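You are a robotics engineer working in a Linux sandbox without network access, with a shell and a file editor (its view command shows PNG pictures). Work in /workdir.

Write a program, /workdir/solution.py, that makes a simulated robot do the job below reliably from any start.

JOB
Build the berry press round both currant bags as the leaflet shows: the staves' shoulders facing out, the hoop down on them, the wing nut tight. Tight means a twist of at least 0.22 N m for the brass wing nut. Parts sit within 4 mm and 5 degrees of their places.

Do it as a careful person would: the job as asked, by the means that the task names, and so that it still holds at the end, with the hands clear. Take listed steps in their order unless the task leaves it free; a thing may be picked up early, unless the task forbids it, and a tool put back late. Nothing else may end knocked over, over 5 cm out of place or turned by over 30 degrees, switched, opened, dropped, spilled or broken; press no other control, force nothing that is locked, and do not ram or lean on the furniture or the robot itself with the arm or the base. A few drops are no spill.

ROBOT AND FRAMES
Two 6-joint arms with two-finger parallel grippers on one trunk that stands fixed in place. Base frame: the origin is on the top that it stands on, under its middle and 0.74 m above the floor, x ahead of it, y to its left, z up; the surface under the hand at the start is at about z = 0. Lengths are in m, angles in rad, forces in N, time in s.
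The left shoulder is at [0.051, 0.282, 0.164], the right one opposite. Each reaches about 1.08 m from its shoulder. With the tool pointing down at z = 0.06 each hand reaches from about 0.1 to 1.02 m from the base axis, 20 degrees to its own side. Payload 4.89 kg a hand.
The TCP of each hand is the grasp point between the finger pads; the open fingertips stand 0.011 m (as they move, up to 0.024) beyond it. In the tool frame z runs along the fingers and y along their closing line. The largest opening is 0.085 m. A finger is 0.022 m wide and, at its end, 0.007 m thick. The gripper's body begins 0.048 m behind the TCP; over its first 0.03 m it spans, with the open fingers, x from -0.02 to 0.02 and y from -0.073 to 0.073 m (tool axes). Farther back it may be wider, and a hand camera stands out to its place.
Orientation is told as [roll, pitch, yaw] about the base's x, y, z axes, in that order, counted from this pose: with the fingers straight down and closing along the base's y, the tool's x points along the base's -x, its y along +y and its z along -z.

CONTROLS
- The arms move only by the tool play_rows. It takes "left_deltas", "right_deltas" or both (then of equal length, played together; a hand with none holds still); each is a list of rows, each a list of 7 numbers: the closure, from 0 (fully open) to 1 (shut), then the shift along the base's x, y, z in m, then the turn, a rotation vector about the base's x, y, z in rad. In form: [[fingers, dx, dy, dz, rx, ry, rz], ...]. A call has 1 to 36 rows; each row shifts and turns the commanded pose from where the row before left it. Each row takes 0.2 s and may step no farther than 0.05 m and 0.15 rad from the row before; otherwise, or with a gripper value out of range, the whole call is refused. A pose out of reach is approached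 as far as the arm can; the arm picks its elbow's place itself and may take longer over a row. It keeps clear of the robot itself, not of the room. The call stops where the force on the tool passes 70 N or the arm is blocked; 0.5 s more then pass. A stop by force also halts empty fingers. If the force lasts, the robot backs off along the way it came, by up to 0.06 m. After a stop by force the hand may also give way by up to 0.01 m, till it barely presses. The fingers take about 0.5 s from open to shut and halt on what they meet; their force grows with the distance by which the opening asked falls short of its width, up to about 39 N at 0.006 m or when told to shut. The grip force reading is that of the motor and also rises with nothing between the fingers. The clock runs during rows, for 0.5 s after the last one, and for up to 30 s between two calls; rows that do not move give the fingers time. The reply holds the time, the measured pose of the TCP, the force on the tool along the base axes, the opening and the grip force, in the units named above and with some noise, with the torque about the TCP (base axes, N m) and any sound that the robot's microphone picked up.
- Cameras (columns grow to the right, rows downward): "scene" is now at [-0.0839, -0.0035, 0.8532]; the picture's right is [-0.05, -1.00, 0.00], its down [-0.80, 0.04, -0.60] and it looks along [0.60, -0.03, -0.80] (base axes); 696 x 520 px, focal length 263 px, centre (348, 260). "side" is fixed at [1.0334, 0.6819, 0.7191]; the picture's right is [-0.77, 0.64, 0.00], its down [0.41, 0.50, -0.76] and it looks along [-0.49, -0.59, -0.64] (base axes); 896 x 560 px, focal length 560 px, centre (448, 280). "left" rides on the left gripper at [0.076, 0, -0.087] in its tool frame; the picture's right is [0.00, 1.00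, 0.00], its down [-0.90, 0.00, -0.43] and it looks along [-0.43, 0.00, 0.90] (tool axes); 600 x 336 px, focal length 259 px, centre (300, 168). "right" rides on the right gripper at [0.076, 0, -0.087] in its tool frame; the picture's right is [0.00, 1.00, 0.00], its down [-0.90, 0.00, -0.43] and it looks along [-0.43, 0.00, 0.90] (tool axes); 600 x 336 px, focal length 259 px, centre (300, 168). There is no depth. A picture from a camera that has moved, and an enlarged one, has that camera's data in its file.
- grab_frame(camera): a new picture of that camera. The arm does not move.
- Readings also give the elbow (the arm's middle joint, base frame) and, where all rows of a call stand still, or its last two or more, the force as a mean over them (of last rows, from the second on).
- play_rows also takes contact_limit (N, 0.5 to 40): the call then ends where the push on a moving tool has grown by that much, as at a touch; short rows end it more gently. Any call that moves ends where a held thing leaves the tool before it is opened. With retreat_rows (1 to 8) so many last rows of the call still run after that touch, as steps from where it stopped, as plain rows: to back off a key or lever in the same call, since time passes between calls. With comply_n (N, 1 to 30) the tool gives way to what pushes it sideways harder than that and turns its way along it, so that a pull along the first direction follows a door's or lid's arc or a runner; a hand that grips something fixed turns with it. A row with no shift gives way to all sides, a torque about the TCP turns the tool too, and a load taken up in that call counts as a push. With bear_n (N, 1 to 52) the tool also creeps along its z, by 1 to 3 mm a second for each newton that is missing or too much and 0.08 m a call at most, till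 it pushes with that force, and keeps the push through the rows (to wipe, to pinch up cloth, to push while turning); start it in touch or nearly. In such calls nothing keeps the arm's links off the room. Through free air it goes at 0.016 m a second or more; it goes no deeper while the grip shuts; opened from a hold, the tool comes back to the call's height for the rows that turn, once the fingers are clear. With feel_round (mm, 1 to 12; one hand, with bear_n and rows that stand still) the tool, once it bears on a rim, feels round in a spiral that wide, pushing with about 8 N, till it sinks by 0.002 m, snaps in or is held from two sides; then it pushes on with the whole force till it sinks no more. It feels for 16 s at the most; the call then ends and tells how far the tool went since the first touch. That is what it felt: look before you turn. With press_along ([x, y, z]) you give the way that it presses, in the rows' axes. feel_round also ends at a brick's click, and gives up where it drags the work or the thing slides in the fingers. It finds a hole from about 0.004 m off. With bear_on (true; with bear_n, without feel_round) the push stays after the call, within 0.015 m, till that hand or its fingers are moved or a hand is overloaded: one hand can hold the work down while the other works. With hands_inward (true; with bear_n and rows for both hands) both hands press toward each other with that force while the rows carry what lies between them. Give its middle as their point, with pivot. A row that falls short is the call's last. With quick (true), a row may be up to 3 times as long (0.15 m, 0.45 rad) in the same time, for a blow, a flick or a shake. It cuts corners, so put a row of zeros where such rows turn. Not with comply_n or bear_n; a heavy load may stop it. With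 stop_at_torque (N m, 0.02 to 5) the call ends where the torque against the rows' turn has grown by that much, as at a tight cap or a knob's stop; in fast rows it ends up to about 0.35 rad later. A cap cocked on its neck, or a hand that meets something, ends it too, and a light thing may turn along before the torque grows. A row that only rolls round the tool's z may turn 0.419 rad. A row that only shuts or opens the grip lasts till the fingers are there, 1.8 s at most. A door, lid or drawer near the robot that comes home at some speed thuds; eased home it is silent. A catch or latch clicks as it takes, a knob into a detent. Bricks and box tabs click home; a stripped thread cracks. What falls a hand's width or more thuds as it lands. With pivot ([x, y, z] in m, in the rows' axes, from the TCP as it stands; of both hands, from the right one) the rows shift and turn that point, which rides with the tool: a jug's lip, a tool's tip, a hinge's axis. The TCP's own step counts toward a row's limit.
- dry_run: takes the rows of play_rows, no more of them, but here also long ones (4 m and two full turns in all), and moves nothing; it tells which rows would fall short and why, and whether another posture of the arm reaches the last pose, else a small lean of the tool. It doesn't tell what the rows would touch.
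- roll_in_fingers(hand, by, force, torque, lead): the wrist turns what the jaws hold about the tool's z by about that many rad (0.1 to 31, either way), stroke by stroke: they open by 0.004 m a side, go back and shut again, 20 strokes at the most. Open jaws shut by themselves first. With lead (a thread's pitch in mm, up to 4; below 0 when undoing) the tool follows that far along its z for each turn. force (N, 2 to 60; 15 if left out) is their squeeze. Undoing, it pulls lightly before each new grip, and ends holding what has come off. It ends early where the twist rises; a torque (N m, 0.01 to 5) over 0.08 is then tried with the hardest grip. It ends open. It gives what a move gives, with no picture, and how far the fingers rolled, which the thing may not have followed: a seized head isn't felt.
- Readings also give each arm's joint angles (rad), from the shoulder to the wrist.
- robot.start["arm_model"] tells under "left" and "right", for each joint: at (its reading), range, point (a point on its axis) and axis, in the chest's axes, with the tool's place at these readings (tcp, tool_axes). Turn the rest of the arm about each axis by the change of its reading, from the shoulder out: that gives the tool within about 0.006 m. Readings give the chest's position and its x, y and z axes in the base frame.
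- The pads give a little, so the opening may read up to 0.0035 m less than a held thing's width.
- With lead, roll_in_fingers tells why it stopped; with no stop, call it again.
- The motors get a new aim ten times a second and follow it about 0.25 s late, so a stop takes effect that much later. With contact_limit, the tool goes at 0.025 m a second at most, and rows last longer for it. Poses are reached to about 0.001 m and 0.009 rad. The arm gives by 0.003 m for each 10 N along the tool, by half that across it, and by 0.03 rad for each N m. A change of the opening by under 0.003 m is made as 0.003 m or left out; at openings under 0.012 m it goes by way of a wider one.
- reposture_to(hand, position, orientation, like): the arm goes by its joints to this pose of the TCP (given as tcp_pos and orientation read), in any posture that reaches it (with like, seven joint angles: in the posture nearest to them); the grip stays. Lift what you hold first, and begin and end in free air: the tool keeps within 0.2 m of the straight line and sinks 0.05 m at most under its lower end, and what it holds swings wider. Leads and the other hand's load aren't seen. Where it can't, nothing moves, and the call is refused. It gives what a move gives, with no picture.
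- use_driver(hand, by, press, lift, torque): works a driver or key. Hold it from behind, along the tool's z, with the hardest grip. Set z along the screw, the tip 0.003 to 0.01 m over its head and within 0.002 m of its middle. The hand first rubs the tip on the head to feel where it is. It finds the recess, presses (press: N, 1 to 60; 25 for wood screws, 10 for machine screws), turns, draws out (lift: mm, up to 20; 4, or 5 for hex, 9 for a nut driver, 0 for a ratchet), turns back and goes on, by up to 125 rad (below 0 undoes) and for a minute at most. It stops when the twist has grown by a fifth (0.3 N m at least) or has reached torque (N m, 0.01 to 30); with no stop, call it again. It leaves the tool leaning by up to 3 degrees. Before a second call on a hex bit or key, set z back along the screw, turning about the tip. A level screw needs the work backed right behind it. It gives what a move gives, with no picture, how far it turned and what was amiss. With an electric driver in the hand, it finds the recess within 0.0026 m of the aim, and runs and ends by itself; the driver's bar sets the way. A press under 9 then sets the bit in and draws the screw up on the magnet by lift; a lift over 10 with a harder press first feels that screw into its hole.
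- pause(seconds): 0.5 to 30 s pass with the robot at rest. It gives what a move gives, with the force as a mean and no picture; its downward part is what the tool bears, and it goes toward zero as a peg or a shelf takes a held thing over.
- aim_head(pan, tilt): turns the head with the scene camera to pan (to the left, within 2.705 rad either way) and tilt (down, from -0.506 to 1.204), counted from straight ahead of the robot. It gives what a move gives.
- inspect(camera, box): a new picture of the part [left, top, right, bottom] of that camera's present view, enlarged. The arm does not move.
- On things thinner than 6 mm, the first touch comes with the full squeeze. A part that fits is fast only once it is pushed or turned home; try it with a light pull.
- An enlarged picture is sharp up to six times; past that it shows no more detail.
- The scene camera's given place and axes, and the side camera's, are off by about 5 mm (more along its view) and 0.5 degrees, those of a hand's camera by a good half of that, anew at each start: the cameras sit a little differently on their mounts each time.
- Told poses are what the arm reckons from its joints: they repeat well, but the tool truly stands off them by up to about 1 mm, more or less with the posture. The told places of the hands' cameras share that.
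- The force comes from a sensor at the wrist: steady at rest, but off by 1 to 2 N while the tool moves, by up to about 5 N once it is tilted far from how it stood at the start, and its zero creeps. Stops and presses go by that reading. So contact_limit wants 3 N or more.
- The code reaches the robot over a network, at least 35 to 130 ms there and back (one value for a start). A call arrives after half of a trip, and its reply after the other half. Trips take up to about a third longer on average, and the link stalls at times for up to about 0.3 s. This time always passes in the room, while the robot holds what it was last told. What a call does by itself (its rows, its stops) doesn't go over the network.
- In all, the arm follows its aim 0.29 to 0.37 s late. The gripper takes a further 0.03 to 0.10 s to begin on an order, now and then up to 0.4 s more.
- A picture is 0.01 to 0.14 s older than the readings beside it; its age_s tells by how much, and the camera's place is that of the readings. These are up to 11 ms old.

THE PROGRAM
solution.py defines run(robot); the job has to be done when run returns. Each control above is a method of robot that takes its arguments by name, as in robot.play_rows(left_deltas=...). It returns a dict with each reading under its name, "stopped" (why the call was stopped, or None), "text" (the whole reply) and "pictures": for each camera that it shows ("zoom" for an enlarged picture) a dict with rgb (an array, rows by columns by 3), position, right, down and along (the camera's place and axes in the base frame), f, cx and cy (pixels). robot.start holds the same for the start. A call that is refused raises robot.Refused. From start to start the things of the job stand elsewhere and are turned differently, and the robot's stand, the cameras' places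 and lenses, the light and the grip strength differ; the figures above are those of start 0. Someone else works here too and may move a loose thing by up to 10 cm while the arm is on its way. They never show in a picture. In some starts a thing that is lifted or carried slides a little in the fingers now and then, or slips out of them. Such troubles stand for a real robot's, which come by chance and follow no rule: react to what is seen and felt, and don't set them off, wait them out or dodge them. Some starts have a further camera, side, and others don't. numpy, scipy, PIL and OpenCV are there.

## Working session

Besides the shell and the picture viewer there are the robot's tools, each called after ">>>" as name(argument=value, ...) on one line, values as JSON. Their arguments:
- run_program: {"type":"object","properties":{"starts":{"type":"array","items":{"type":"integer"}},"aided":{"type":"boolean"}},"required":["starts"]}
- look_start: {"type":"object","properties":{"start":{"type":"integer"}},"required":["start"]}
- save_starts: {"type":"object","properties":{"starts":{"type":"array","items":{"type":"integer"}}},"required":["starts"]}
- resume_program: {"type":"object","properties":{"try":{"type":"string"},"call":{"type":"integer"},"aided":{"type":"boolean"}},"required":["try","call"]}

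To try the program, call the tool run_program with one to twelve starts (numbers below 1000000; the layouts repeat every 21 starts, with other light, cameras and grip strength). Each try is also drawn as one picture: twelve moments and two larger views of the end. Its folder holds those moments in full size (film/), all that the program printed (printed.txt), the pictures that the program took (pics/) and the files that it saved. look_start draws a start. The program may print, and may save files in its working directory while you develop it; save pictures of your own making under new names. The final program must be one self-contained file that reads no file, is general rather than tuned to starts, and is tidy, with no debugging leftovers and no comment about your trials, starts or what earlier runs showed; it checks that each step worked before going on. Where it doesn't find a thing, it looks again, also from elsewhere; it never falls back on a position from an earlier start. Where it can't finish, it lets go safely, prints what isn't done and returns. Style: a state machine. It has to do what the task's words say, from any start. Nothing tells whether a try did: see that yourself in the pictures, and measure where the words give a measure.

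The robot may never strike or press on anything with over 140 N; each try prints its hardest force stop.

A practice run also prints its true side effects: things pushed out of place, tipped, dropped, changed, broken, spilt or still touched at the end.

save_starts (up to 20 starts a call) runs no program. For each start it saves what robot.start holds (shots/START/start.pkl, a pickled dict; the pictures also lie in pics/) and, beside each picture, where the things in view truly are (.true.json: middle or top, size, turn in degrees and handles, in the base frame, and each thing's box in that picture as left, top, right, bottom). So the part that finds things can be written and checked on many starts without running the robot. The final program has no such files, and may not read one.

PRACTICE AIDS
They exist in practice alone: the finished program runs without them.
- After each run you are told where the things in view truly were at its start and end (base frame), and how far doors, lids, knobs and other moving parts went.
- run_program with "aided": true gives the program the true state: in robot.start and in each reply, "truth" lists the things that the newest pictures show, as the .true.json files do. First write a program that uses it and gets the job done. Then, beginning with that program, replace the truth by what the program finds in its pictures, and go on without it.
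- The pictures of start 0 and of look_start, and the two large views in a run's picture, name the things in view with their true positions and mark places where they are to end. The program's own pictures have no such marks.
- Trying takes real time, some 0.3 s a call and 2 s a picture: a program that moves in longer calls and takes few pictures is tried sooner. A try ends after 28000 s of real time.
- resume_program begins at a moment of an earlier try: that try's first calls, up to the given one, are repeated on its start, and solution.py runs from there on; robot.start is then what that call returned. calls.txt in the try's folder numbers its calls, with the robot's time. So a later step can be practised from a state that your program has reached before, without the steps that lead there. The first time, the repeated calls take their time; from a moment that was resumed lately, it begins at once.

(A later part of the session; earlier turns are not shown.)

```bash
cd /workdir; cat src/30_fit.py src/40_arm.py
```

```text
# ---------------------------------------------------------------- pictures and edge fits

CONTRAST = np.vstack([np.full(3, 1 / 3), np.sqrt(2) * (np.eye(3) - 1 / 3)]).astype(np.float32)


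class View:
    """A picture with its camera's place. `hand` lists the (shape, pose) of the fingers in it."""

    def __init__(self, picture, mount=np.eye(4), hand=()):
        self.rgb = np.ascontiguousarray(picture["rgb"])
        axes = np.column_stack([picture["right"], picture["down"], picture["along"]])
        self.told = pose(picture["position"], Rotation.from_matrix(axes).as_matrix())
        self.camera = self.told @ mount
        self.f = picture["f"]
        self.centre = np.array([picture["cx"], picture["cy"]]) - 0.5
        self.size = np.array(self.rgb.shape[1::-1])
        self.hand = list(hand)
        self._blurred, self._responses = {}, {}

    @property
    def eye(self):
        return self.camera[:3, 3]

    def local(self, points):
        return (points - self.eye) @ self.camera[:3, :3]

    def project(self, points):
        local = self.local(points)
        return self.centre + self.f * local[..., :2] / np.maximum(local[..., 2:], 1e-3)

    def rays(self, pixels):
        flat = (np.asarray(pixels, float) - self.centre) / self.f
        return np.concatenate([flat, np.ones_like(flat[..., :1])], -1) @ self.camera[:3, :3].T

    def on_level(self, pixels, z):
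        rays = self.rays(pixels)
        return self.eye + rays * ((z - self.eye[2]) / np.minimum(rays[..., 2:], -1e-6))

    def holds(self, pixels, border=0):
        return ((pixels >= border) & (pixels <= self.size - 1 - border)).all(-1)

    def tones(self, step):
        """The picture on a scale that gives dark and bright edges like weight."""
        if step not in self._blurred:
            image = np.log(self.rgb.astype(np.float32) + 40)
            self._blurred[step] = cv2.GaussianBlur(image, (0, 0), 0.7 * step)
        return self._blurred[step]

    def responses(self, spread):
        """For eight edge directions: how well an edge near each pixel runs that way (0 to 255)."""
        if spread not in self._responses:
            step = 1 if spread < 4 else 2
            slopes = [cv2.Sobel(self.tones(step), cv2.CV_32F, *order, scale=step / 8) for order in ((1, 0), (0, 1))]
            across, down = (cv2.transform(slope, CONTRAST) for slope in slopes)
            xx, xy, yy = (np.einsum("ijk,ijk->ij", a, b) for a, b in ((across, across), (across, down), (down, down)))
            along = [np.sqrt(np.abs(xx * c * c + xy * (2 * c * s) + yy * s * s)) for c, s in circle(1, 16)[:8].tolist()]
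            disc = cv2.getStructuringElement(cv2.MORPH_ELLIPSE, (2 * spread + 1,) * 2)
            clear = [np.maximum(along[k] - 1.5 * along[k - 4], 0) for k in range(8)]
            self._responses[spread] = np.stack([cv2.dilate((255 * c / (c + 0.02)).astype(np.uint8), disc) for c in clear])
        return self._responses[spread]

    def unhidden(self, points, others=()):
        free = np.ones(len(points), bool)
        rays = unit(points - self.eye)
        for shape, frame in (*self.hand, *others):
            middle = carry(frame, shape.middle) - self.eye
            near = np.flatnonzero(free & (middle @ middle - (rays @ middle) ** 2 < shape.radius ** 2))
            if len(near):
                back = inverse(frame)
                free[near] = ~shape.hides(carry(back, self.eye), carry(back, points[near] - 1.5 * MM * rays[near]))
        return free


def sample(image, pixels):
    pixels = pixels.astype(np.float32)
    return cv2.remap(image, pixels[..., 0], pixels[..., 1], cv2.INTER_LINEAR, borderMode=cv2.BORDER_REPLICATE)


class Edges:
    """The edge points of a posed shape in one view, each matched to a step in the picture."""

    FULL = 0.035

    def __init__(self, view, shape, frame, others=()):
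        index = shape.seen_from(carry(inverse(frame), view.eye))
        points = carry(frame, shape.points[index])
        keep = view.holds(view.project(points), 3)
        keep[keep] = view.unhidden(points[keep], others)
        self.view, self.index, self.own = view, index[keep], shape.points[index[keep]]
        self.tangents = shape.tangents[self.index]

    def _project(self, frame):
        points = carry(frame, self.own)
        pixels = self.view.project(points)
        along = self.view.project(points + MM * self.tangents @ frame[:3, :3].T) - pixels
        self.scale = self.view.local(points)[:, 2] / self.view.f
        self.share = np.clip(np.linalg.norm(along, axis=1) * self.scale / MM, 0, 1)
        self.normal = unit(along)[:, ::-1] * [1, -1]
        return points, pixels, unit(along)

    def sweep(self, frame, shifts, slack, most=120):
        """The summed edge response for each of many shifts of the pose, and the most it could be."""
        points = self._project(frame)[0]
        every = len(points) // most + 1
        maps = self.view.responses(int(np.clip(round(slack / np.median(self.scale)), 0, 6)))
        way = np.round(heading(self.normal[::every].T) * 8 / np.pi).astype(int) % 8
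        pixels = np.clip(self.view.project(points[::every] + shifts[:, None]) + 0.5, 0, self.view.size - 1).astype(int)
        share = self.share[::every] * every
        return maps[way, pixels[..., 1], pixels[..., 0]] @ share / 255, share.sum()

    def match(self, frame, reach):
        """Looks for each point's step within `reach` (m) across its edge."""
        view, (_, pixels, along) = self.view, self._project(frame)
        span = max(reach / np.median(self.scale), 1.5)
        step = 1 if span < 12 else 2 if span < 24 else 3
        offsets = step * np.arange(-int(span / step) - 3, int(span / step) + 4)
        line = pixels[:, None] + offsets[:, None] * self.normal[:, None]
        profile = sum(sample(view.tones(step), line + k * step * along[:, None]) for k in (-1.5, 0, 1.5)) / 3
        slope = np.linalg.norm((profile[:, 2:] - profile[:, :-2]) @ CONTRAST.T, axis=2) / 2
        before, peak, after = slope[:, :-2], slope[:, 1:-1], slope[:, 2:]
        worth = (peak >= before) * (peak > after) * peak / (peak + self.FULL)
        worth *= np.exp(-0.7 * (offsets[2:-2] / span) ** 2)
        best = np.arange(len(pixels)), worth.argmax(1)
        between = (before[best] - after[best]) / np.minimum(2 * (before[best] - 2 * peak[best] + after[best]), -1e-9)
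        self.found = pixels + (offsets[2:-2][best[1]] + step * np.clip(between, -0.5, 0.5))[:, None] * self.normal
        self.strength = np.clip(peak[best] / self.FULL, 0, 1) * (worth[best] > 0)

    def misses(self, frame):
        """How far each point lies from its step (m), and how that changes as the point moves."""
        view, points = self.view, carry(frame, self.own)
        local = view.local(points)
        miss = ((view.project(points) - self.found) * self.normal).sum(1) * self.scale
        inward = -(self.normal * local[:, :2]).sum(1) / local[:, 2]
        return points, miss, np.column_stack([self.normal, inward]) @ view.camera[:3, :3].T

    def weights(self, miss, reach):
        limit = np.maximum(reach, 1.5 * self.scale)
        return self.share * self.strength ** 2 * np.clip(1 - (miss / limit) ** 2, 0, 1) ** 2

    def agreement(self, frame):
        miss = self.misses(frame)[1]
        return self.strength * np.exp(-0.5 * (miss / np.maximum(0.5 * MM, 0.8 * self.scale)) ** 2)


def nudged(frame, middle, step):
    """The pose after a small shift and a small turn about `middle`."""
    change = turn(step[3:])
    return pose(middle + step[:3] + change @ (frame[:3, 3] - middle), change @ frame[:3, :3])


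def visible_edges(views, shape, frame, others):
    edges = [Edges(view, shape, frame, others) for view in views]
    return [each for each in edges if len(each.own) > 5]


def edge_score(views, shape, frame, others=()):
    """The share of the shape's visible edges that the pictures bear out."""
    edges = visible_edges(views, shape, frame, others)
    for each in edges:
        each.match(frame, 1.2 * MM)
    return sum(each.share @ each.agreement(frame) for each in edges) / (sum(each.share.sum() for each in edges) + 10)


def square_grid(reach, step, axes=np.eye(3)):
    ticks = step * np.arange(-round(reach / step), round(reach / step) + 1)
    return np.array(list(itertools.product(ticks, ticks))) @ axes[:, :2].T


def slide(views, shape, frame, shifts, slack, others=()):
    """Tries the pose at each shift. Gives the best one's score and pose."""
    total, most = np.zeros(len(shifts)), 10.0
    for edges in visible_edges(views, shape, frame, others):
        response, share = edges.sweep(frame, shifts, slack)
        total, most = total + response, most + share
    return total.max() / most, shifted(frame, shifts[total.argmax()])


LOOSE = np.array([20 * MM] * 3 + [20 * DEG] * 3)
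FLAT = np.array([20 * MM, 20 * MM, 0.05 * MM, 0.05 * DEG, 0.05 * DEG, 20 * DEG])


def fit(views, shape, frame, others=(), reaches=(4, 2.5, 1.5, 1, 1), give=LOOSE, axes=np.eye(3)):
    """Draws the pose onto the pictures' edges. `give` tells how far it may stray, along `axes`."""
    start, start_middle = frame, carry(frame, shape.middle)
    prior = np.kron(np.eye(2), axes.T) / np.asarray(give)[:, None]
    looked_from, edges = None, []
    for reach in np.array(reaches) * MM:
        if looked_from is None or apart(frame, looked_from)[0] > 2 * MM or apart(frame, looked_from)[1] > 2 * DEG:
            looked_from, edges = frame, visible_edges(views, shape, frame, others)
        if not edges:
            break
        for each in edges:
            each.match(frame, reach)
        for _ in range(2):
            middle = carry(frame, shape.middle)
            strayed = np.concatenate([middle - start_middle, turn_vector(frame[:3, :3] @ start[:3, :3].T)])
            normal, right = prior.T @ prior, -prior.T @ prior @ strayed
            for each in edges:
                points, miss, rate = each.misses(frame)
                rows = np.hstack([rate, np.cross(points - middle, rate)])
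                weight = each.weights(miss, 1.3 * reach) / np.maximum(reach, each.scale) ** 2
                normal += rows.T @ (rows * weight[:, None])
                right -= rows.T @ (miss * weight)
            frame = nudged(frame, middle, np.linalg.solve(normal, right))
    return frame


def calibrate(views, shape, frame, others=()):
    """Fits the pose of a shape that stands level together with the error of the camera's mount."""
    prior = 1 / np.concatenate([FLAT, [3 * MM] * 3, [0.4 * DEG] * 3]) ** 2
    mount = np.eye(4)
    for view in views:
        view.camera = view.told
    for coarse, reach in ((18, 2), (6, 1.5), (0, 1.5), (0, 1), (0, 1)):
        edges = visible_edges(views, shape, frame, others)
        for each in edges:
            shifts = square_grid(coarse * MM, MM, each.view.camera[:3, :3])
            each.match(slide([each.view], shape, frame, shifts, 0.7 * MM, others)[1] if coarse else frame, reach * MM)
        for _ in range(3):
            normal, right = np.diag(prior), np.zeros(12)
            right[6:] = -prior[6:] * np.concatenate([mount[:3, 3], turn_vector(mount[:3, :3])])
            for each in edges:
                points, miss, rate = each.misses(frame)
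                own_rate = rate @ each.view.camera[:3, :3]
                rows = np.hstack([rate, np.cross(points - frame[:3, 3], rate),
                                  -own_rate, -np.cross(each.view.local(points), own_rate)])
                weight = each.weights(miss, 1.5 * (reach + coarse) * MM) / (2 * MM) ** 2
                normal += rows.T @ (rows * weight[:, None])
                right -= rows.T @ (miss * weight)
            step = np.linalg.solve(normal, right)
            frame = nudged(frame, frame[:3, 3], step[:6] * [1, 1, 0, 0, 0, 1])
            mount = mount @ pose(step[6:9], turn(step[9:]))
            for view in views:
                view.camera = view.told @ mount
    return frame, mount


# ---------------------------------------------------------------- the arms

DOWN = np.diag([-1.0, 1.0, -1.0])
ROLL_LIMIT = 2.98
PICTURE = np.array([600, 336])
BALLS = np.array([0.065, 0.068] + [0.057] * 11 + [0.055] * 8 + [0.065] * 4 + [0.06, 0.1, 0.075])
UPPER_ARM, LINKS = slice(0, 13), slice(0, -3)


def wrist_of(side, tcp, along):
    """The wrist's place from the shoulder, the axes of the arm's plane, and the line of zero roll."""
    wrist = tcp - 0.242 * along - [0.06, 0.42 * side, 0.164]
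    swing = np.arctan2(wrist[..., 1], wrist[..., 0])
    swing = swing + side * np.arcsin(np.minimum(0.134 / np.linalg.norm(wrist[..., :2], axis=-1), 1))
    out = np.stack([np.cos(swing), np.sin(swing), 0 * swing], -1)
    across = np.cross(UP, out)
    return wrist, out, across, unit(np.cross(along, across))


def roll_of(side, frames):
    along, back = frames[..., :3, 2], -frames[..., :3, 0]
    zero = wrist_of(side, frames[..., :3, 3], along)[3]
    return np.arctan2((np.cross(zero, along) * back).sum(-1), (zero * back).sum(-1))


def rolled(side, tcp, along, roll):
    zero = wrist_of(side, tcp, along)[3]
    x_axis = -np.cos(roll) * zero - np.sin(roll) * np.cross(zero, along)
    return pose(tcp, np.column_stack([x_axis, np.cross(along, x_axis), along]))


def posture(side, frames):
    """Whether the arm reaches each of the tool's poses, and the middles of the balls that fill its links."""
    along = frames[:, :3, 2]
    wrist, out, across, zero = wrist_of(side, frames[:, :3, 3], along)
    knuckle = wrist - 0.1 * zero
    ahead, high = (knuckle * out).sum(1), knuckle[:, 2]
    bend = np.arccos(np.clip((ahead ** 2 + high ** 2 - 0.425 ** 2 - 0.392 ** 2) / (2 * 0.425 * 0.392), -1, 1))
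    lean = np.arctan2(ahead, high) - np.arctan2(0.392 * np.sin(bend), 0.425 + 0.392 * np.cos(bend))
    pitch = lean + bend - np.arctan2(-zero[:, 2], (zero * out).sum(1))
    reaches = (bend > 0.4) & (bend < 2.7) & (np.abs(lean) < 1.5) & (pitch > -0.3) & (pitch < 3.4) & (ahead > 0.02)
    reaches &= (np.abs((along * across).sum(1)) < 0.88) & (np.abs(roll_of(side, frames)) < ROLL_LIMIT)
    elbow = 0.425 * (np.sin(lean)[:, None] * out + np.cos(lean)[:, None] * UP)
    offset = -side * 0.134 * across
    balls = [[0.8 * offset, 1.12 * offset], np.linspace(1.03 * offset, elbow + 1.03 * offset, 12)[1:],
             np.linspace(elbow, knuckle - offset, 8), [knuckle - offset / 2, knuckle, (knuckle + wrist) / 2, wrist],
             [wrist + 0.07 * along, wrist + 0.14 * along, wrist + 0.21 * along]]
    return reaches, np.concatenate(balls).transpose(1, 0, 2) + [0.06, 0.42 * side, 0.164]


def glide(side, start, end, speed=0.22, spin=0.65):
    """One pose a row from `start` to `end`, eased at both ends. Long turns keep the roll in range."""
    length, angle = apart(start, end)
    rolls = roll_of(side, np.array([start, end]))
    by_roll = angle > 0.5 or abs(rolls[1] - rolls[0]) > np.pi
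    if by_roll:
        angle = max(angle, abs(rolls[1] - rolls[0]))
    cruise = max(length / speed, angle / spin) / 0.2
    for slower in 1.1 ** np.arange(25):
        count = int(np.ceil(cruise * slower)) + 2
        pace = np.minimum(np.minimum(np.arange(count), np.arange(count)[::-1]) + 0.8, 2.2)
        poses = []
        for share in np.cumsum(pace) / pace.sum():
            tcp = start[:3, 3] + share * (end[:3, 3] - start[:3, 3])
            if by_roll:
                along = unit(start[:3, 2] + share * (end[:3, 2] - start[:3, 2]))
                poses.append(rolled(side, tcp, along, rolls[0] + share * (rolls[1] - rolls[0])))
            else:
                poses.append(between(start, end, share))
        if all(apart(a, b)[1] < 0.148 for a, b in zip([start, *poses], poses)):
            break
    return poses


def looking(eye, target, swing=0.0):
    """The tool's pose that sets its camera at `eye`, aimed at `target`, with the fingers toward `swing`."""
    axes = levelling(-UP, unit(np.subtract(target, eye))) @ rot_z(swing) @ rot_y(np.arctan2(-SIGHT[0], SIGHT[2])) @ DOWN
    return pose(eye - axes @ LENS, axes)


class Arm:
    """One arm with its gripper and its camera."""

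    def __init__(self, robot, name):
        self.robot, self.name, self.side = robot, name, 1 if name == "left" else -1
        self.closure, self.mount, self.other = 0.0, np.eye(4), None
        self.focal = robot.start["pictures"][name]["f"]
        self.read(robot.start)

    def read(self, reply):
        axes = Rotation.from_euler("xyz", reply[self.name + "_orientation"]).as_matrix() @ DOWN
        self.pose = pose(reply[self.name + "_tcp_pos"], axes)
        self.force = np.array(reply[self.name + "_force"])
        self.torque = np.array(reply[self.name + "_wrist_torque"])
        self.width = reply[self.name + "_grip_width"]
        self.squeeze = reply[self.name + "_gripper_force"]
        self.reply = reply

    def follow(self, poses, **options):
        """Plays one row for each pose. Gives the reason if the robot stopped early."""
        aim = self.pose
        for first_row in range(0, len(poses), 36):
            rows = []
            for goal in poses[first_row:first_row + 36]:
                shift = np.round(goal[:3, 3] - aim[:3, 3], 4)
                spin = np.round(turn_vector(goal[:3, :3] @ aim[:3, :3].T), 4)
                rows.append([self.closure, *shift.tolist(), *spin.tolist()])
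                aim = pose(aim[:3, 3] + shift, turn(spin) @ aim[:3, :3])
            self.read(self.robot.play_rows(**{self.name + "_deltas": rows}, **options))
            note("   ", self.name, len(rows), options, "off", (self.pose - aim)[:3, 3] / MM, apart(self.pose, aim)[1] / DEG, "F", self.force, "w", self.width / MM, self.reply["stopped"], level=2)  # dev
            if self.reply["stopped"]:
                return self.reply["stopped"]
        return None

    def move(self, end, speed=0.22, **options):
        return self.follow([*glide(self.side, self.pose, end, speed), end], **options)

    def creep(self, end, step, limit):
        """Moves in short rows till it is there or touches something. Gives the reason if it stopped."""
        length, angle = apart(self.pose, end)
        count = int(max(length / step, angle / (3 * DEG))) + 1
        return self.follow([between(self.pose, end, (k + 1) / count) for k in range(count)], contact_limit=limit)

    def set_width(self, width):
        self.closure = float(np.clip(1 - width / WIDEST, 0, 1))
        return self.follow([self.pose] * 3)

    def hand(self):
        return [(fingers(round(min(self.width, WIDEST) / MM)), self.pose)]

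    def picture(self, window=None):
        """The camera's whole picture, or an enlarged window (left, top, right, bottom) of it."""
        if window is None:
            return self.robot.grab_frame(camera=self.name)["pictures"][self.name]
        return self.robot.inspect(camera=self.name, box=[int(v) for v in window])["pictures"]["zoom"]

    def view(self, window=None):
        return View(self.picture(window), self.mount, self.hand())

    def close_view(self, shape, frame):
        """A view that is enlarged round a posed shape."""
        camera = self.pose @ pose(LENS, np.column_stack([Y_AXIS, np.cross(SIGHT, Y_AXIS), SIGHT])) @ self.mount
        local = carry(inverse(camera) @ frame, shape.corners)
        pixels = np.clip(PICTURE / 2 + self.focal * local[:, :2] / np.maximum(local[:, 2:], 0.02), 0, PICTURE)
        low, high = pixels.min(0), pixels.max(0)
        size = PICTURE / 12 * np.clip(np.ceil(12 * ((high - low + 36) / PICTURE).max()), 4, 12)
        corner = np.clip(np.round((low + high - size) / 2), 0, PICTURE - size)
        return self.view(None if size[0] == PICTURE[0] else [*corner, *(corner + size)])

    def wide_view(self):
        """The part of the picture above the fingers, at more than twice the detail."""
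        tiles = [[self.picture((u, v, u + 250, v + 140)) for u in (50, 300)] for v in (0, 140)]
        whole = np.vstack([np.hstack([tile["rgb"] for tile in row]) for row in tiles])
        return View(dict(tiles[0][0], rgb=whole), self.mount, self.hand())
```

```bash
cd /workdir; cat src/45_room.py src/50_find.py
```

```text
# ---------------------------------------------------------------- what stands in the hand's way

CORNER, CELLS = np.array([0.0, -0.85]), np.array([850, 1700])
MARGINS = np.array([1, 2, 3.5, 6, 10]) * MM
TRAVEL_MARGIN = 20 * MM


class Thing:
    """A shape at a known pose."""

    def __init__(self, shape, frame):
        self.shape, self.frame = shape, frame
        self._drawn_at, self._patches = None, {}

    @property
    def middle(self):
        return carry(self.frame, self.shape.middle)

    def patches(self, margin):
        """The heights of its bodies, grown by the margin, each with its window in the height map."""
        if self._drawn_at is not self.frame:
            self._drawn_at, self._patches = self.frame, {}
        if margin not in self._patches:
            self._patches[margin] = [self._patch(solid, margin) for solid in self.shape.solids]
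        return self._patches[margin]

    def _patch(self, solid, margin):
        corners = carry(self.frame, solid.corners)
        low, high = (np.clip((end[:2] - CORNER) / MM, 0, CELLS).astype(int)
                     for end in (corners.min(0) - margin, corners.max(0) + margin + MM))
        x, y = (CORNER[k] + MM * (np.arange(low[k], high[k], dtype=np.float32) + 0.5) for k in (0, 1))
        top = np.full((len(x), len(y)), corners[:, 2].max() + margin, np.float32)
        bottom = np.full_like(top, -1)
        for nx, ny, nz, offset in solid.planes @ inverse(self.frame):
            height = (margin - offset - nx * x[:, None] - ny * y) / (nz if abs(nz) > 1e-6 else 1e-6)
            np.minimum(top, height, out=top) if nz > -1e-6 else np.maximum(bottom, height, out=bottom)
        return np.s_[low[0]:high[0], low[1]:high[1]], np.where(top >= bottom, top, 0)


class Ground:
    """The table and some things on it, as height maps. What is clear of them stays so on the way up."""

    def __init__(self, things):
        self.things, self._maps, self._tree = list(things), {}, None

    def heights(self, points, margin=0.0):
        if margin not in self._maps:
            heights = self._maps[margin] = np.full(CELLS, margin, np.float32)
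            for thing in self.things:
                for window, patch in thing.patches(margin):
                    np.maximum(heights[window], patch, out=heights[window])
        cells = np.clip((points[..., :2] - CORNER) / MM, 0, CELLS - 1).astype(int)
        return self._maps[margin][cells[..., 0], cells[..., 1]]

    def depth(self, points, margin):
        """How far each set of points would have to rise to keep the margin."""
        return (self.heights(points, margin) - points[..., 2]).max(-1)

    def clearance(self, points):
        """The widest of the standard margins that each set of points keeps, or 0."""
        kept, open_sets = np.zeros(len(points)), np.arange(len(points))
        for margin in MARGINS:
            open_sets = open_sets[self.depth(points[open_sets], margin) <= 0]
            kept[open_sets] = margin
        return kept

    def distance(self, points):
        if self._tree is None:
            self._tree = cKDTree(np.vstack([carry(thing.frame, thing.shape.skin) for thing in self.things]))
        return np.minimum(self._tree.query(points, distance_upper_bound=0.12)[0], points[..., 2])


def spread(frames, points):
    """The points as each of the frames carries them."""
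    return points @ frames[:, :3, :3].transpose(0, 2, 1) + frames[:, None, :3, 3]


def hand_points(width):
    return np.vstack([fingers(round(min(width, WIDEST) / MM)).skin, PALM.skin])


def arm_room(arm, frames, ground):
    """For each tool pose, the room left between the links and the things, the hand and the other arm; -1 out of reach."""
    reaches, balls = posture(arm.side, frames)
    things = ground.distance(balls[:, LINKS]) - BALLS[LINKS]
    own = np.linalg.norm(spread(frames, PALM.corners)[:, :, None] - balls[:, None, UPPER_ARM], axis=3) - BALLS[UPPER_ARM]
    other = np.linalg.norm(balls[:, :, None] - posture(-arm.side, arm.other.pose[None])[1][0], axis=3) - BALLS[:, None] - BALLS
    room = np.min([things.min(1), own.min((1, 2)) - 0.02, other.min((1, 2)) - 0.02], axis=0)
    return np.where(reaches, room, -1)


def route(arm, ground, start, end, points):
    """Row by row from start to end: straight if that is clear, else up, across and down. None if no way is."""
    def at_least(frame, level):
        return shifted(frame, UP * max(level - frame[2, 3], 0))

    def lowest_level(stops):
        frames = np.array([frame for a, b in zip(stops, stops[1:]) for frame in glide(arm.side, a, b, 0.08, 0.4)])
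        depth = ground.depth(spread(frames, points[::3]), TRAVEL_MARGIN)
        return (frames[:, 2, 3] + depth)[depth > 0].max(initial=0)

    def clear(frames):
        room = arm_room(arm, np.array([start, *frames]), ground)
        tight = np.minimum(np.maximum.accumulate(room), 0) - 4 * MM
        return room[-1] > -2 * MM and (room > tight).all() and (room[6:] > -1).all()

    middle = (start[:3, 3] + end[:3, 3]) / 2
    detours = [[]] + [[rolled(arm.side, np.array([x, y, middle[2]]), -UP, roll_of(arm.side, end))]
                      for y in (middle[1], start[1, 3], end[1, 3]) for x in (0.45, 0.55)]
    for extra, detour in itertools.product((0, 0.08, 0.16), detours):
        level = lowest_level([start, *detour, end])
        if extra:
            level = max(level, min(start[2, 3], end[2, 3])) + extra
        stops = [start, *(at_least(frame, level) for frame in (start, *detour, end)), end]
        legs = [glide(arm.side, a, b) for a, b in zip(stops, stops[1:]) if sum(apart(a, b)) > 1e-5]
        frames = [frame for leg in legs for frame in leg] + [end, end]
        if clear(frames):
            return frames
    return None


# ---------------------------------------------------------------- finding the parts

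VOXEL = 4 * MM
FOUND = 0.5


def ramp(value, low, high):
    return np.clip((value - low) / (high - low), 0, 1)


def colours(view):
    """For each material, how much each pixel looks like it. The table's wood is the reference."""
    logs = cv2.GaussianBlur(np.log(view.rgb.astype(np.float32) + 5), (0, 0), 1.3)
    red, green, blue = logs.transpose(2, 0, 1)
    tones = np.stack([logs.mean(2), red - blue, 2 * green - red - blue])
    spots = view.on_level(np.indices(view.size).T[::4, ::4], 0)
    few = tones[:, ::4, ::4]
    wood = (few[1] > 0.3) & (few[2] > -0.3) & (spots[..., 0] < 0.68) & (np.abs(spots[..., 1]) < 0.66)
    light, warm, green = tones - np.median(few[:, wood | ~wood.any()], axis=1)[:, None, None]
    yellow = green - 0.16 * warm - 0.06 * light
    plain = (wood & (np.abs(yellow[::4, ::4]) < 0.06)).astype(np.float32)
    around, weight = (cv2.GaussianBlur(image, (0, 0), 20) for image in (plain * yellow[::4, ::4], plain))
    yellow -= cv2.resize(np.minimum(around / (weight + 0.05), 0.01), tuple(view.size))
    return {"oak": ramp(yellow, 0.025, 0.06) * ramp(warm, -0.3, -0.15) * ramp(green, 0.3, 0.2),
            "beech": ramp(yellow, 0.04, 0.08) * ramp(warm, -0.55, -0.45) * ramp(green, 0.3, 0.2),
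            "walnut": ramp(green + 0.1 * light, -0.06, -0.12) * ramp(green, -0.45, -0.3) * ramp(warm, -0.6, -0.45),
            "muslin": ramp(warm, -0.9, -0.75) * ramp(warm, -0.25, -0.35) * ramp(light, -0.5, -0.1),
            "iron": ramp(warm, -0.95, -0.8) * ramp(warm, -0.3, -0.45) * ramp(green, 0.03, -0.02) * ramp(light, 0.2, -0.1),
            "brass": ramp(green, 0.15, 0.3) * ramp(warm, -0.4, -0.2)}


def outline(view, items):
    """The pixels that the posed shapes cover."""
    mask = np.zeros(view.rgb.shape[:2], np.uint8)
    for shape, frame in items:
        for solid in shape.solids:
            corners = carry(frame, solid.corners)
            if view.local(corners)[:, 2].min() > 5 * MM:
                cv2.fillConvexPoly(mask, cv2.convexHull(np.round(view.project(corners)).astype(np.int32)), 1)
    return cv2.dilate(mask, np.ones((5, 5), np.uint8)) > 0


class Kind:
    """One kind of part. `rests` are the ways it can lie, the usual ones first; `twins` are turns that leave it the same."""

    def __init__(self, name, shape, colour, count, usual, unusual=(), twins=(), tilts=(), step=10):
        self.name, self.shape, self.colour, self.count = name, shape, colour, count
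        self.usual, self.rests, self.twins = list(usual), [*usual, *unusual], [np.eye(3), *twins]
        self.tilts, self.step = tilts, step
        draw = np.random.default_rng(0).uniform
        cloud = draw(shape.corners.min(0) - 10 * MM, shape.corners.max(0) + 10 * MM, (20000, 3))
        depth = shape.distance(cloud)
        self.inside, self.around = cloud[depth < -0.7 * MM][:90], cloud[(depth > 4 * MM) & (depth < 9 * MM)][:150]

    def attitudes(self, wide):
        leans = [turn(angle * DEG * axis) for angle in (self.tilts if not wide else (15, 30, 45))
                 for axis in layer(circle(1, 8 if wide else 4), 0)]
        return [rot_z(yaw * DEG) @ lean @ rest for rest in (self.rests if wide else self.usual)
                for lean in (np.eye(3), *leans) for yaw in range(0, 360, 15 if wide else self.step)]


HALF_TURN = rot_z(np.pi)
UPRIGHT = np.eye(3)
ON_SIDES = [rot_y(np.pi / 2), rot_y(-np.pi / 2), rot_x(np.pi / 2), rot_x(-np.pi / 2)]
KINDS = {kind.name: kind for kind in (
    Kind("bag", BAG, "muslin", 2, [UPRIGHT], [*ON_SIDES, rot_x(np.pi)], tilts=(11, 21)),
    Kind("stave", STAVE, "oak", 10, [UPRIGHT, *ON_SIDES]),
    Kind("hoop", HOOP, "iron", 1, [UPRIGHT], twins=[HALF_TURN], step=6),
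    Kind("board", BOARD, "beech", 2, [UPRIGHT], [rot_x(np.pi / 2), rot_x(np.pi)], tilts=(11, 21)),
    Kind("block", BLOCK, "walnut", 2, [UPRIGHT], [rot_y(np.pi / 2)], twins=[HALF_TURN], tilts=(11, 21)),
    Kind("plate", PLATE, "iron", 1, [UPRIGHT], [rot_x(np.pi / 2), rot_x(np.pi)], twins=[HALF_TURN], tilts=(11, 21)),
    Kind("nut", NUT, "brass", 1, [UPRIGHT], [rot_x(np.pi / 2), rot_x(np.pi)], twins=[HALF_TURN]))}


class Part(Thing):
    def __init__(self, kind, frame):
        super().__init__(kind.shape, frame)
        self.kind = kind


def items(things):
    return [(thing.shape, thing.frame) for thing in things]


def nearby(things, point, reach):
    return [thing for thing in things if np.linalg.norm(thing.middle - point) < thing.shape.radius + reach]


def polish(views, kind, frame, others):
    """Fits the pose and those that look nearly the same. Gives the best score and pose."""
    def fitted(guess):
        result = fit(views, kind.shape, guess, others)
        return edge_score(views, kind.shape, result, others), result

    best = fitted(frame)
    if kind.name == "stave":
        middle, lengthwise = pose(kind.shape.middle), np.outer(np.arange(-24, 25, 1.5) * MM, best[1][:3, 2])
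        flips = [best[1] @ middle @ pose(axes=flip) @ inverse(middle) for flip in (UPRIGHT, HALF_TURN, rot_x(np.pi), rot_y(np.pi))]
        best = max([best, *(fitted(slide(views, kind.shape, flip, lengthwise, MM, others)[1]) for flip in flips)], key=first)
    return best


def first(pair):
    return pair[0]


def locate(views, shape, frame, reach, turns, step=4 * MM):
    """Finds a large thing that stands level within `reach` of a pose, at one of the turns (degrees)."""
    for shifts, angles, slack in ((square_grid(reach, step), turns, 0.8 * step),
                                  (square_grid(2 * step, step / 3), np.arange(-3, 3.1, 0.75), step / 4)):
        frame = max((slide(views, shape, frame @ pose(axes=rot_z(angle * DEG)), shifts, slack) for angle in angles), key=first)[1]
    frame = fit(views, shape, frame, reaches=(2, 1.5, 1), give=FLAT)
    return edge_score(views, shape, frame), frame


class Search:
    """Looks for parts in a box of space that several views show."""

    def __init__(self, views, low, high):
        self.views, self.low = views, np.array(low)
        self.size = np.ceil((np.array(high) - low) / VOXEL).astype(int)
        self.colours = [colours(view) for view in views]
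        points = (self.low + VOXEL * np.indices(self.size).reshape(3, -1).T).astype(np.float32)
        self.pixels = []
        for view in views:
            pixels = np.round(view.project(points)).astype(np.int32)
            self.pixels.append(np.where(view.holds(pixels), pixels[:, 1] * view.size[0] + pixels[:, 0], -1))

    def evidence(self, colour, known):
        """For each voxel, the share of the views that show the colour there and can't explain it."""
        alike = {"oak", "beech"} if colour in ("oak", "beech") else {colour}
        same = [thing for thing in known if thing.shape is LEAFLET or isinstance(thing, Part) and thing.kind.colour in alike]
        total, count = 0.0, 0.5
        for view, maps, pixels in zip(self.views, self.colours, self.pixels):
            weight = np.where(outline(view, items(thing for thing in known if isinstance(thing, Part))), maps[colour], 1)
            weight[outline(view, view.hand + items(same))] = 0
            total = total + np.append(weight * maps[colour], np.float32(0))[pixels]
            count = count + np.append(weight, np.float32(0))[pixels]
        return ((total / count) ** 2).reshape(self.size)

    def guesses(self, kind, evidence, spot, wide):
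        """The poses near a spot that fill the evidence best."""
        pad = int(2 * kind.shape.radius / VOXEL) + 8
        local = np.pad(evidence, pad)[spot[0]:spot[0] + 2 * pad + 1, spot[1]:spot[1] + 2 * pad + 1]
        strides = np.array([local.shape[1] * local.shape[2], local.shape[2], 1])
        local, reach = local.ravel(), 0.8 * kind.shape.radius
        shifts = np.round(square_grid(reach, VOXEL) / VOXEL).astype(int)
        shifts = shifts[np.linalg.norm(shifts, axis=1) * VOXEL <= reach]
        floors = (0, 8, 16) if not wide else (0, 8, 20, 32, 44)
        shifts = np.vstack([shifts + [0, 0, round(floor * MM / VOXEL)] for floor in floors])
        cells = (shifts + pad) @ strides
        ranked = []
        for axes in kind.attitudes(wide):
            lowest = (kind.shape.corners @ axes[2]).min()
            frame = pose(-axes @ kind.shape.middle * [1, 1, 0] - UP * lowest, axes)
            inside, around = (carry(frame, points) for points in (kind.inside, kind.around))
            inside, around = (np.round((points - self.low * UP) / VOXEL).astype(int) @ strides
                              for points in (inside, around[around[:, 2] > 0]))
            rough = np.argsort(-local[cells[:, None] + inside[:12]].sum(1))[:150]
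            worth = local[cells[rough, None] + inside].mean(1) - local[cells[rough, None] + around].mean(1)
            where = (self.low + VOXEL * np.array([*spot, 0])) * [1, 1, 0] + VOXEL * shifts[rough[worth.argmax()]]
            ranked.append((worth.max(), shifted(frame, where)))
        return sorted(ranked, key=first, reverse=True)

    def match(self, kind, guesses, known):
        """The guess that the pictures' edges bear out best, with its score."""
        others = items(nearby([thing for thing in known if isinstance(thing, Part)], guesses[0][1][:3, 3], 0.15))
        shifts = np.vstack([square_grid(6 * MM, 2 * MM) + [0, 0, z * MM] for z in (-8, -4, 0, 4)])
        slid = sorted((slide(self.views, kind.shape, frame, shifts, 1.2 * MM, others) for _, frame in guesses[:40]),
                      key=first, reverse=True)
        fits = [fit(self.views, kind.shape, frame, others, reaches=(3, 2, 1.5)) for _, frame in slid[:6]]
        best = max(fits, key=lambda frame: edge_score(self.views, kind.shape, frame, others))
        return polish(self.views, kind, best, others)

    def find(self, kind, count, known, wide=False):
        """Up to `count` parts of a kind that aren't known yet."""
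        rows, columns = np.indices(self.size[:2])
        found, tried = [], (self.low[0] + VOXEL * rows > 0.69) | (np.abs(self.low[1] + VOXEL * columns) > 0.68)
        for _ in range(count + 6):
            evidence = self.evidence(kind.colour, known + found)
            blobs = (ndimage.gaussian_filter(evidence, 1.2) - ndimage.uniform_filter(evidence, (25, 25, 3))).max(2)
            if kind.colour == "muslin" and not wide:
                blobs[ndimage.binary_dilation(ndimage.minimum_filter(evidence.max(2), 22) > 0.3, iterations=24)] = 0
            spot = np.unravel_index(np.where(tried, 0, blobs).argmax(), blobs.shape)
            guesses = self.guesses(kind, evidence, spot, wide)
            score, frame = self.match(kind, guesses, known + found) if guesses[0][0] > 0.08 else (0, None)
            note('      search', kind.name, wide, blobs[spot], guesses[0][0], score, level=2)  # dev
            if score > FOUND and not overlaps(Part(kind, frame), known + found):
                found.append(Part(kind, frame))
                if len(found) == count:
                    break
            else:
                tried |= np.hypot(rows - spot[0], columns - spot[1]) * VOXEL < 0.6 * kind.shape.radius
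        return found

    def cloth(self, known):
        """What is white and no bag, as slices of its outline."""
        solid = self.evidence("muslin", known)[..., :int((0.075 - self.low[2]) / VOXEL)] > 0.6
        solid = ndimage.binary_opening(solid, np.ones((4, 4, 2)))
        slices = []
        for row in range(0, len(solid) - 3, 3):
            labels, count = ndimage.label(solid[row:row + 4])
            for label in range(1, count + 1):
                points = self.low + VOXEL * (np.argwhere(labels == label) + [row, 0, 0])
                if np.ptp(points, axis=0).min() > 0 and len(points) > 100:
                    slices.append(np.vstack([points, points * [1, 1, 0] - 0.01 * UP]) / MM)
        return [Thing(Shape([hull[ConvexHull(hull).vertices]], spacing=200, skin=15), np.eye(4)) for hull in slices]


def overlaps(part, things):
    """Whether a part would sink into the table or into another thing."""
    points = carry(part.frame, part.kind.inside)
    sunk = points[:, 2] < 0
    for thing in nearby(things, part.middle, part.shape.radius):
        if isinstance(thing, Part):
            sunk |= thing.shape.distance(carry(inverse(thing.frame), points)) < 0
    return sunk.mean() > 0.15
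```

```bash
cd /workdir; cat src/60_plan.py
```

```text
# ---------------------------------------------------------------- grasps (mm, in each part's frame)

STEEPEST = 62 * DEG
APPROACH = 30 * MM


class Grasp:
    """The tool's pose on a part, the width between the pads, and how well it holds (1 at best)."""

    def __init__(self, frame, width, worth=1.0):
        self.frame, self.width, self.worth = frame, width, worth


def pinches(tip, closing, approach, width, worth):
    """The two grasps, one for each side that the camera can be on, with the fingertips round `tip`."""
    tcp = np.array(tip) * MM - fingertip(width * MM) * approach
    return [Grasp(pose(tcp, np.column_stack([np.cross(way, approach), way, approach])), width * MM, worth)
            for way in (closing, -closing)]


def from_above(spots, floor, closing, width, leans):
    """Grasps round each (x, y, worth) that reach down to `floor` and lean about the closing line."""
    grasps = []
    for (x, y, worth), lean in itertools.product(spots, leans):
        approach = turn(closing * lean * DEG) @ -UP
        tip = np.array([x, y, floor + 11 * abs(np.sin(lean * DEG))]) + 5 * approach * [1, 1, 0]
        grasps += pinches(tip, closing, approach, width, worth - abs(lean) / 150)
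    return grasps


def all_round(middles, closing, width, bites):
    """Grasps from every side, with the fingertips by each bite beyond a middle."""
    start = np.roll(closing, 1)
    return [grasp for middle, bite, angle in itertools.product(middles, bites, range(0, 360, 15))
            for approach in [turn(closing * angle * DEG) @ start]
            for grasp in pinches(middle + bite * approach, closing, approach, width, 1 - (max(bites) - bite) / 40)]


def in_sight(grasps):
    """Prefers the grasps whose camera looks at a tall part from the side."""
    return [Grasp(grasp.frame, grasp.width, grasp.worth * (1 if grasp.frame[2, 0] < 0 else 0.6)) for grasp in grasps]


def both_signs(values):
    return sorted({sign * value for value in values for sign in (1, -1)})


LEANS = both_signs((0, 10, 15, 20, 25, 30, 35))
FITTING = {
    "bag": [grasp for floor in (42, 52) for grasp in from_above(
        [(x, 29.3, 1.4 - abs(x) / 100 - floor / 200) for x in both_signs((20, 22, 25))], floor, Y_AXIS, 43.4, LEANS)],
    "stave": in_sight(from_above([(-3, y, 1 - abs(y) / 30) for y in (-4, 0, 4)], 76, X_AXIS, 12, LEANS)),
    "hoop": [grasp for x in (88, -88) for grasp in from_above([(x, 0, 1)], 1, Y_AXIS, 14, LEANS)],
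    "board": from_above([(x, 28, 1 - abs(x) / 100) for x in both_signs((0, 6, 12, 18, 24))], 14, Y_AXIS, 14, LEANS),
    "block": from_above([(x, 0, 1.2 - abs(x) / 100) for x in both_signs((20, 23, 27, 31))], 5, Y_AXIS, 24, LEANS),
    "plate": [grasp for yaw in range(0, 180, 15) for grasp in from_above([(0, 0, 1)], 7.5, rot_z(yaw * DEG)[1], 32, [0])],
    "nut": from_above([(0, 0, 1)], 4, Y_AXIS, 32, [0])}
SHIFTING = {
    "bag": all_round([(x, 29.3, 35) for x in (-15, 0, 15)], Y_AXIS, 43.8, (-18, -8)) + all_round([(0, 28, 35)], UP, 70, (0, 8)),
    "stave": (all_round([(0, 0, 38), (0, 0, 50), (0, 0, 62), (-3, 0, 76)], Y_AXIS, 30, (-3, 0, 4, 8))
              + all_round([(0, 0, 38), (0, 0, 50), (0, 0, 60)], X_AXIS, 18, (0, 5, 10))),
    "hoop": FITTING["hoop"] + [grasp for yaw in range(30, 360, 20) for spot in [rot_z(yaw * DEG)[0]]
                               for grasp in from_above([(*73.8 * spot[:2], 0.8)], 2, spot, 4, [0])],
    "board": (all_round([(x, 28, 20) for x in (-25, 0, 25)], Y_AXIS, 14, (0, 5)) + all_round([(0, 28, 14)], UP, 28, (0, 6))
              + all_round([(0, 31.9, 6)], Y_AXIS, 47.8, (0, 4))),
    "block": [grasp for closing in (Y_AXIS, UP) for grasp in all_round([(x, 0, 12) for x in (-25, 0, 25)], closing, 24, (0, 6))],
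    "plate": (all_round([(0, 0, 12)], Y_AXIS, 32, (0, 4)) + all_round([(x, 0, 3) for x in (-28, 0, 28)], Y_AXIS, 35.6, (-2, 1))
              + all_round([(-32, 0, 3), (32, 0, 3)], UP, 6, (0, 4))),
    "nut": all_round([(0, 0, 11)], Y_AXIS, 32, (2, 7)) + all_round([(-33, 0, 20), (33, 0, 20)], Y_AXIS, 6.4, (0, 6))}


# ---------------------------------------------------------------- choosing a grasp

SLACKS = np.array([16, 10, 6, 3]) * MM


def way_out(tool):
    """The most upward direction in which the open fingers slide off what is between them."""
    return unit(UP - tool[2, 1] * tool[:3, 1])


def tools_at(frame, grasps):
    return frame @ np.array([grasp.frame for grasp in grasps])


def hand_room(ground, tools, grasps, slacks):
    """For each tool pose, how freely the hand opens and leaves (0: not at all, 1: easily), and the opening's best slack."""
    merit, slack = np.zeros(len(grasps)), np.zeros(len(grasps))
    widths = np.array([grasp.width for grasp in grasps])
    backed = np.array([shifted(tool, APPROACH * way_out(tool)) for tool in tools])
    for width in np.unique(widths):
        index = np.flatnonzero(widths == width)
        closed = ground.clearance(spread(tools[index], hand_points(width)))
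        index, closed = index[closed > 0], closed[closed > 0]
        for extra in slacks:
            opening = min(width + extra, WIDEST)
            room = np.min([closed, *(ground.clearance(spread(frames[index], hand_points(opening))) for frames in (tools, backed))], 0)
            value = np.minimum(room, opening / 2 - width / 2) + 0.1 * room
            better = (room > 0) & (value > merit[index])
            merit[index[better]], slack[index[better]] = value[better], extra
    return np.sqrt(np.minimum(merit / (6 * MM), 1.3)), slack


def rated(arm, frame, grasps, ground, slacks=SLACKS):
    """How well each grasp suits a part at a pose (0: not at all), and by how much more to open for it."""
    merit, slack = np.zeros(len(grasps)), np.zeros(len(grasps))
    tools = tools_at(frame, grasps)
    index = np.flatnonzero((-tools[:, 2, 2] > np.cos(STEEPEST)) & (np.abs(tools[:, 2, 1]) < 0.65))
    for lift in (0, 0.05, 0.11):
        if len(index):
            index = index[arm_room(arm, np.array([shifted(tool, lift * UP) for tool in tools[index]]), ground) > 0]
    if len(index):
        merit[index], slack[index] = hand_room(ground, tools[index], [grasps[k] for k in index], slacks)
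    return merit, slack


def slides_off(shape, frame, grasp, slack):
    """Whether the open hand comes onto the part without touching it."""
    tool = frame @ grasp.frame
    points = hand_points(grasp.width + max(slack, 6 * MM))
    points = carry(inverse(frame), np.vstack([carry(shifted(tool, share * APPROACH * way_out(tool)), points) for share in (0, 0.4, 1)]))
    near = points[np.linalg.norm(points - shape.middle, axis=1) < shape.radius + 2 * MM]
    return not len(near) or shape.distance(near).min() > 1.2 * MM


class Transfer:
    """A grasp that takes a part from where it is to a goal. `slot` is its place in the press, or None for a spot on the table."""

    def __init__(self, grasp, pick_slack, goal, place_slack, merit, slot=None):
        self.grasp, self.pick_slack, self.goal, self.place_slack = grasp, pick_slack, goal, place_slack
        self.merit, self.slot = merit, slot


def best_transfer(arm, part, grasps, goals, ground, picks=None):
    """The best transfer of a part to one of the goals, given as (slot, pose), or None."""
    pick, pick_slack = picks or rated(arm, part.frame, grasps, ground)
    index = np.flatnonzero(pick)
    options = []
    for slot, goal in goals if len(index) else ():
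        place, place_slack = rated(arm, goal, [grasps[k] for k in index], ground, SLACKS[1:])
        options += [Transfer(grasps[k], pick_slack[k], goal, slack, grasps[k].worth * pick[k] * merit, slot)
                    for k, merit, slack in zip(index, place, place_slack) if merit > 0]
    for option in sorted(options, key=lambda option: -option.merit):
        if (slides_off(part.shape, part.frame, option.grasp, option.pick_slack)
                and slides_off(part.shape, option.goal, option.grasp, option.place_slack)):
            return option
    return None


def free_spots(arm, ground, radius, count=6):
    """Level spots on the arm's side with the most room round them."""
    spots = np.array([(x, arm.side * y, 0) for x in np.arange(0.38, 0.63, 0.015) for y in np.arange(0.06, 0.58, 0.015)])
    under = ground.heights(spots[:, None] + np.vstack([layer(circle(share * (radius + 0.012), 24), 0) for share in (0.2, 0.6, 1)]))
    spots[:, 2] = under.max(1)
    spots = spots[(np.ptp(under, axis=1) < MM) & (spots[:, 2] < 10 * MM)]
    crowd = sum(np.maximum(ground.heights(spots[:, None] + layer(circle(reach, 48), 0), 10 * MM) - 0.03, 0).mean(1) / reach
                for reach in (0.04, 0.07, 0.1, 0.14))
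    chosen = []
    for spot in spots[np.argsort(crowd + 0.3 * np.linalg.norm(spots[:, :2] - [0.52, 0.3 * arm.side], axis=1))]:
        if len(chosen) < count and all(np.linalg.norm(spot - other) > 0.05 for other in chosen):
            chosen.append(spot)
    return chosen


def standing(shape, axes, spot):
    """The pose of a shape that rests on a spot."""
    return pose(spot - axes @ shape.middle * [1, 1, 0] - UP * (shape.corners @ axes[2]).min(), axes)


def set_down(arm, part, ground, grasps=None, picks=None, then=None):
    """A transfer to a free spot that leaves the part as upright as it can. `then` tells if a pose is of any use."""
    grasps = grasps or SHIFTING[part.kind.name]
    picks = picks or rated(arm, part.frame, grasps, ground)
    for rest in sorted(part.kind.rests, key=lambda rest: -rest[2, 2]):
        tools = tools_at(pose(axes=rest), grasps)
        merit = picks[0] * (-tools[:, 2, 2] > np.cos(STEEPEST)) * (np.abs(tools[:, 2, 1]) < 0.2)
        merit[np.argsort(-merit)[40:]] = 0
        radius = np.linalg.norm(carry(standing(part.shape, rest, np.zeros(3)), part.shape.corners)[:, :2], axis=1).max()
        for spot in free_spots(arm, ground, radius) if merit.any() else ():
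            goals = [(None, standing(part.shape, rot_z(yaw * DEG) @ rest, spot)) for yaw in range(0, 360, 30)]
            goals = [goal for goal in goals if then is None or rest[2, 2] < 0.9 or then(goal[1])]
            transfer = best_transfer(arm, part, grasps, goals, ground, (merit, picks[1]))
            if transfer:
                return transfer
    return None
```

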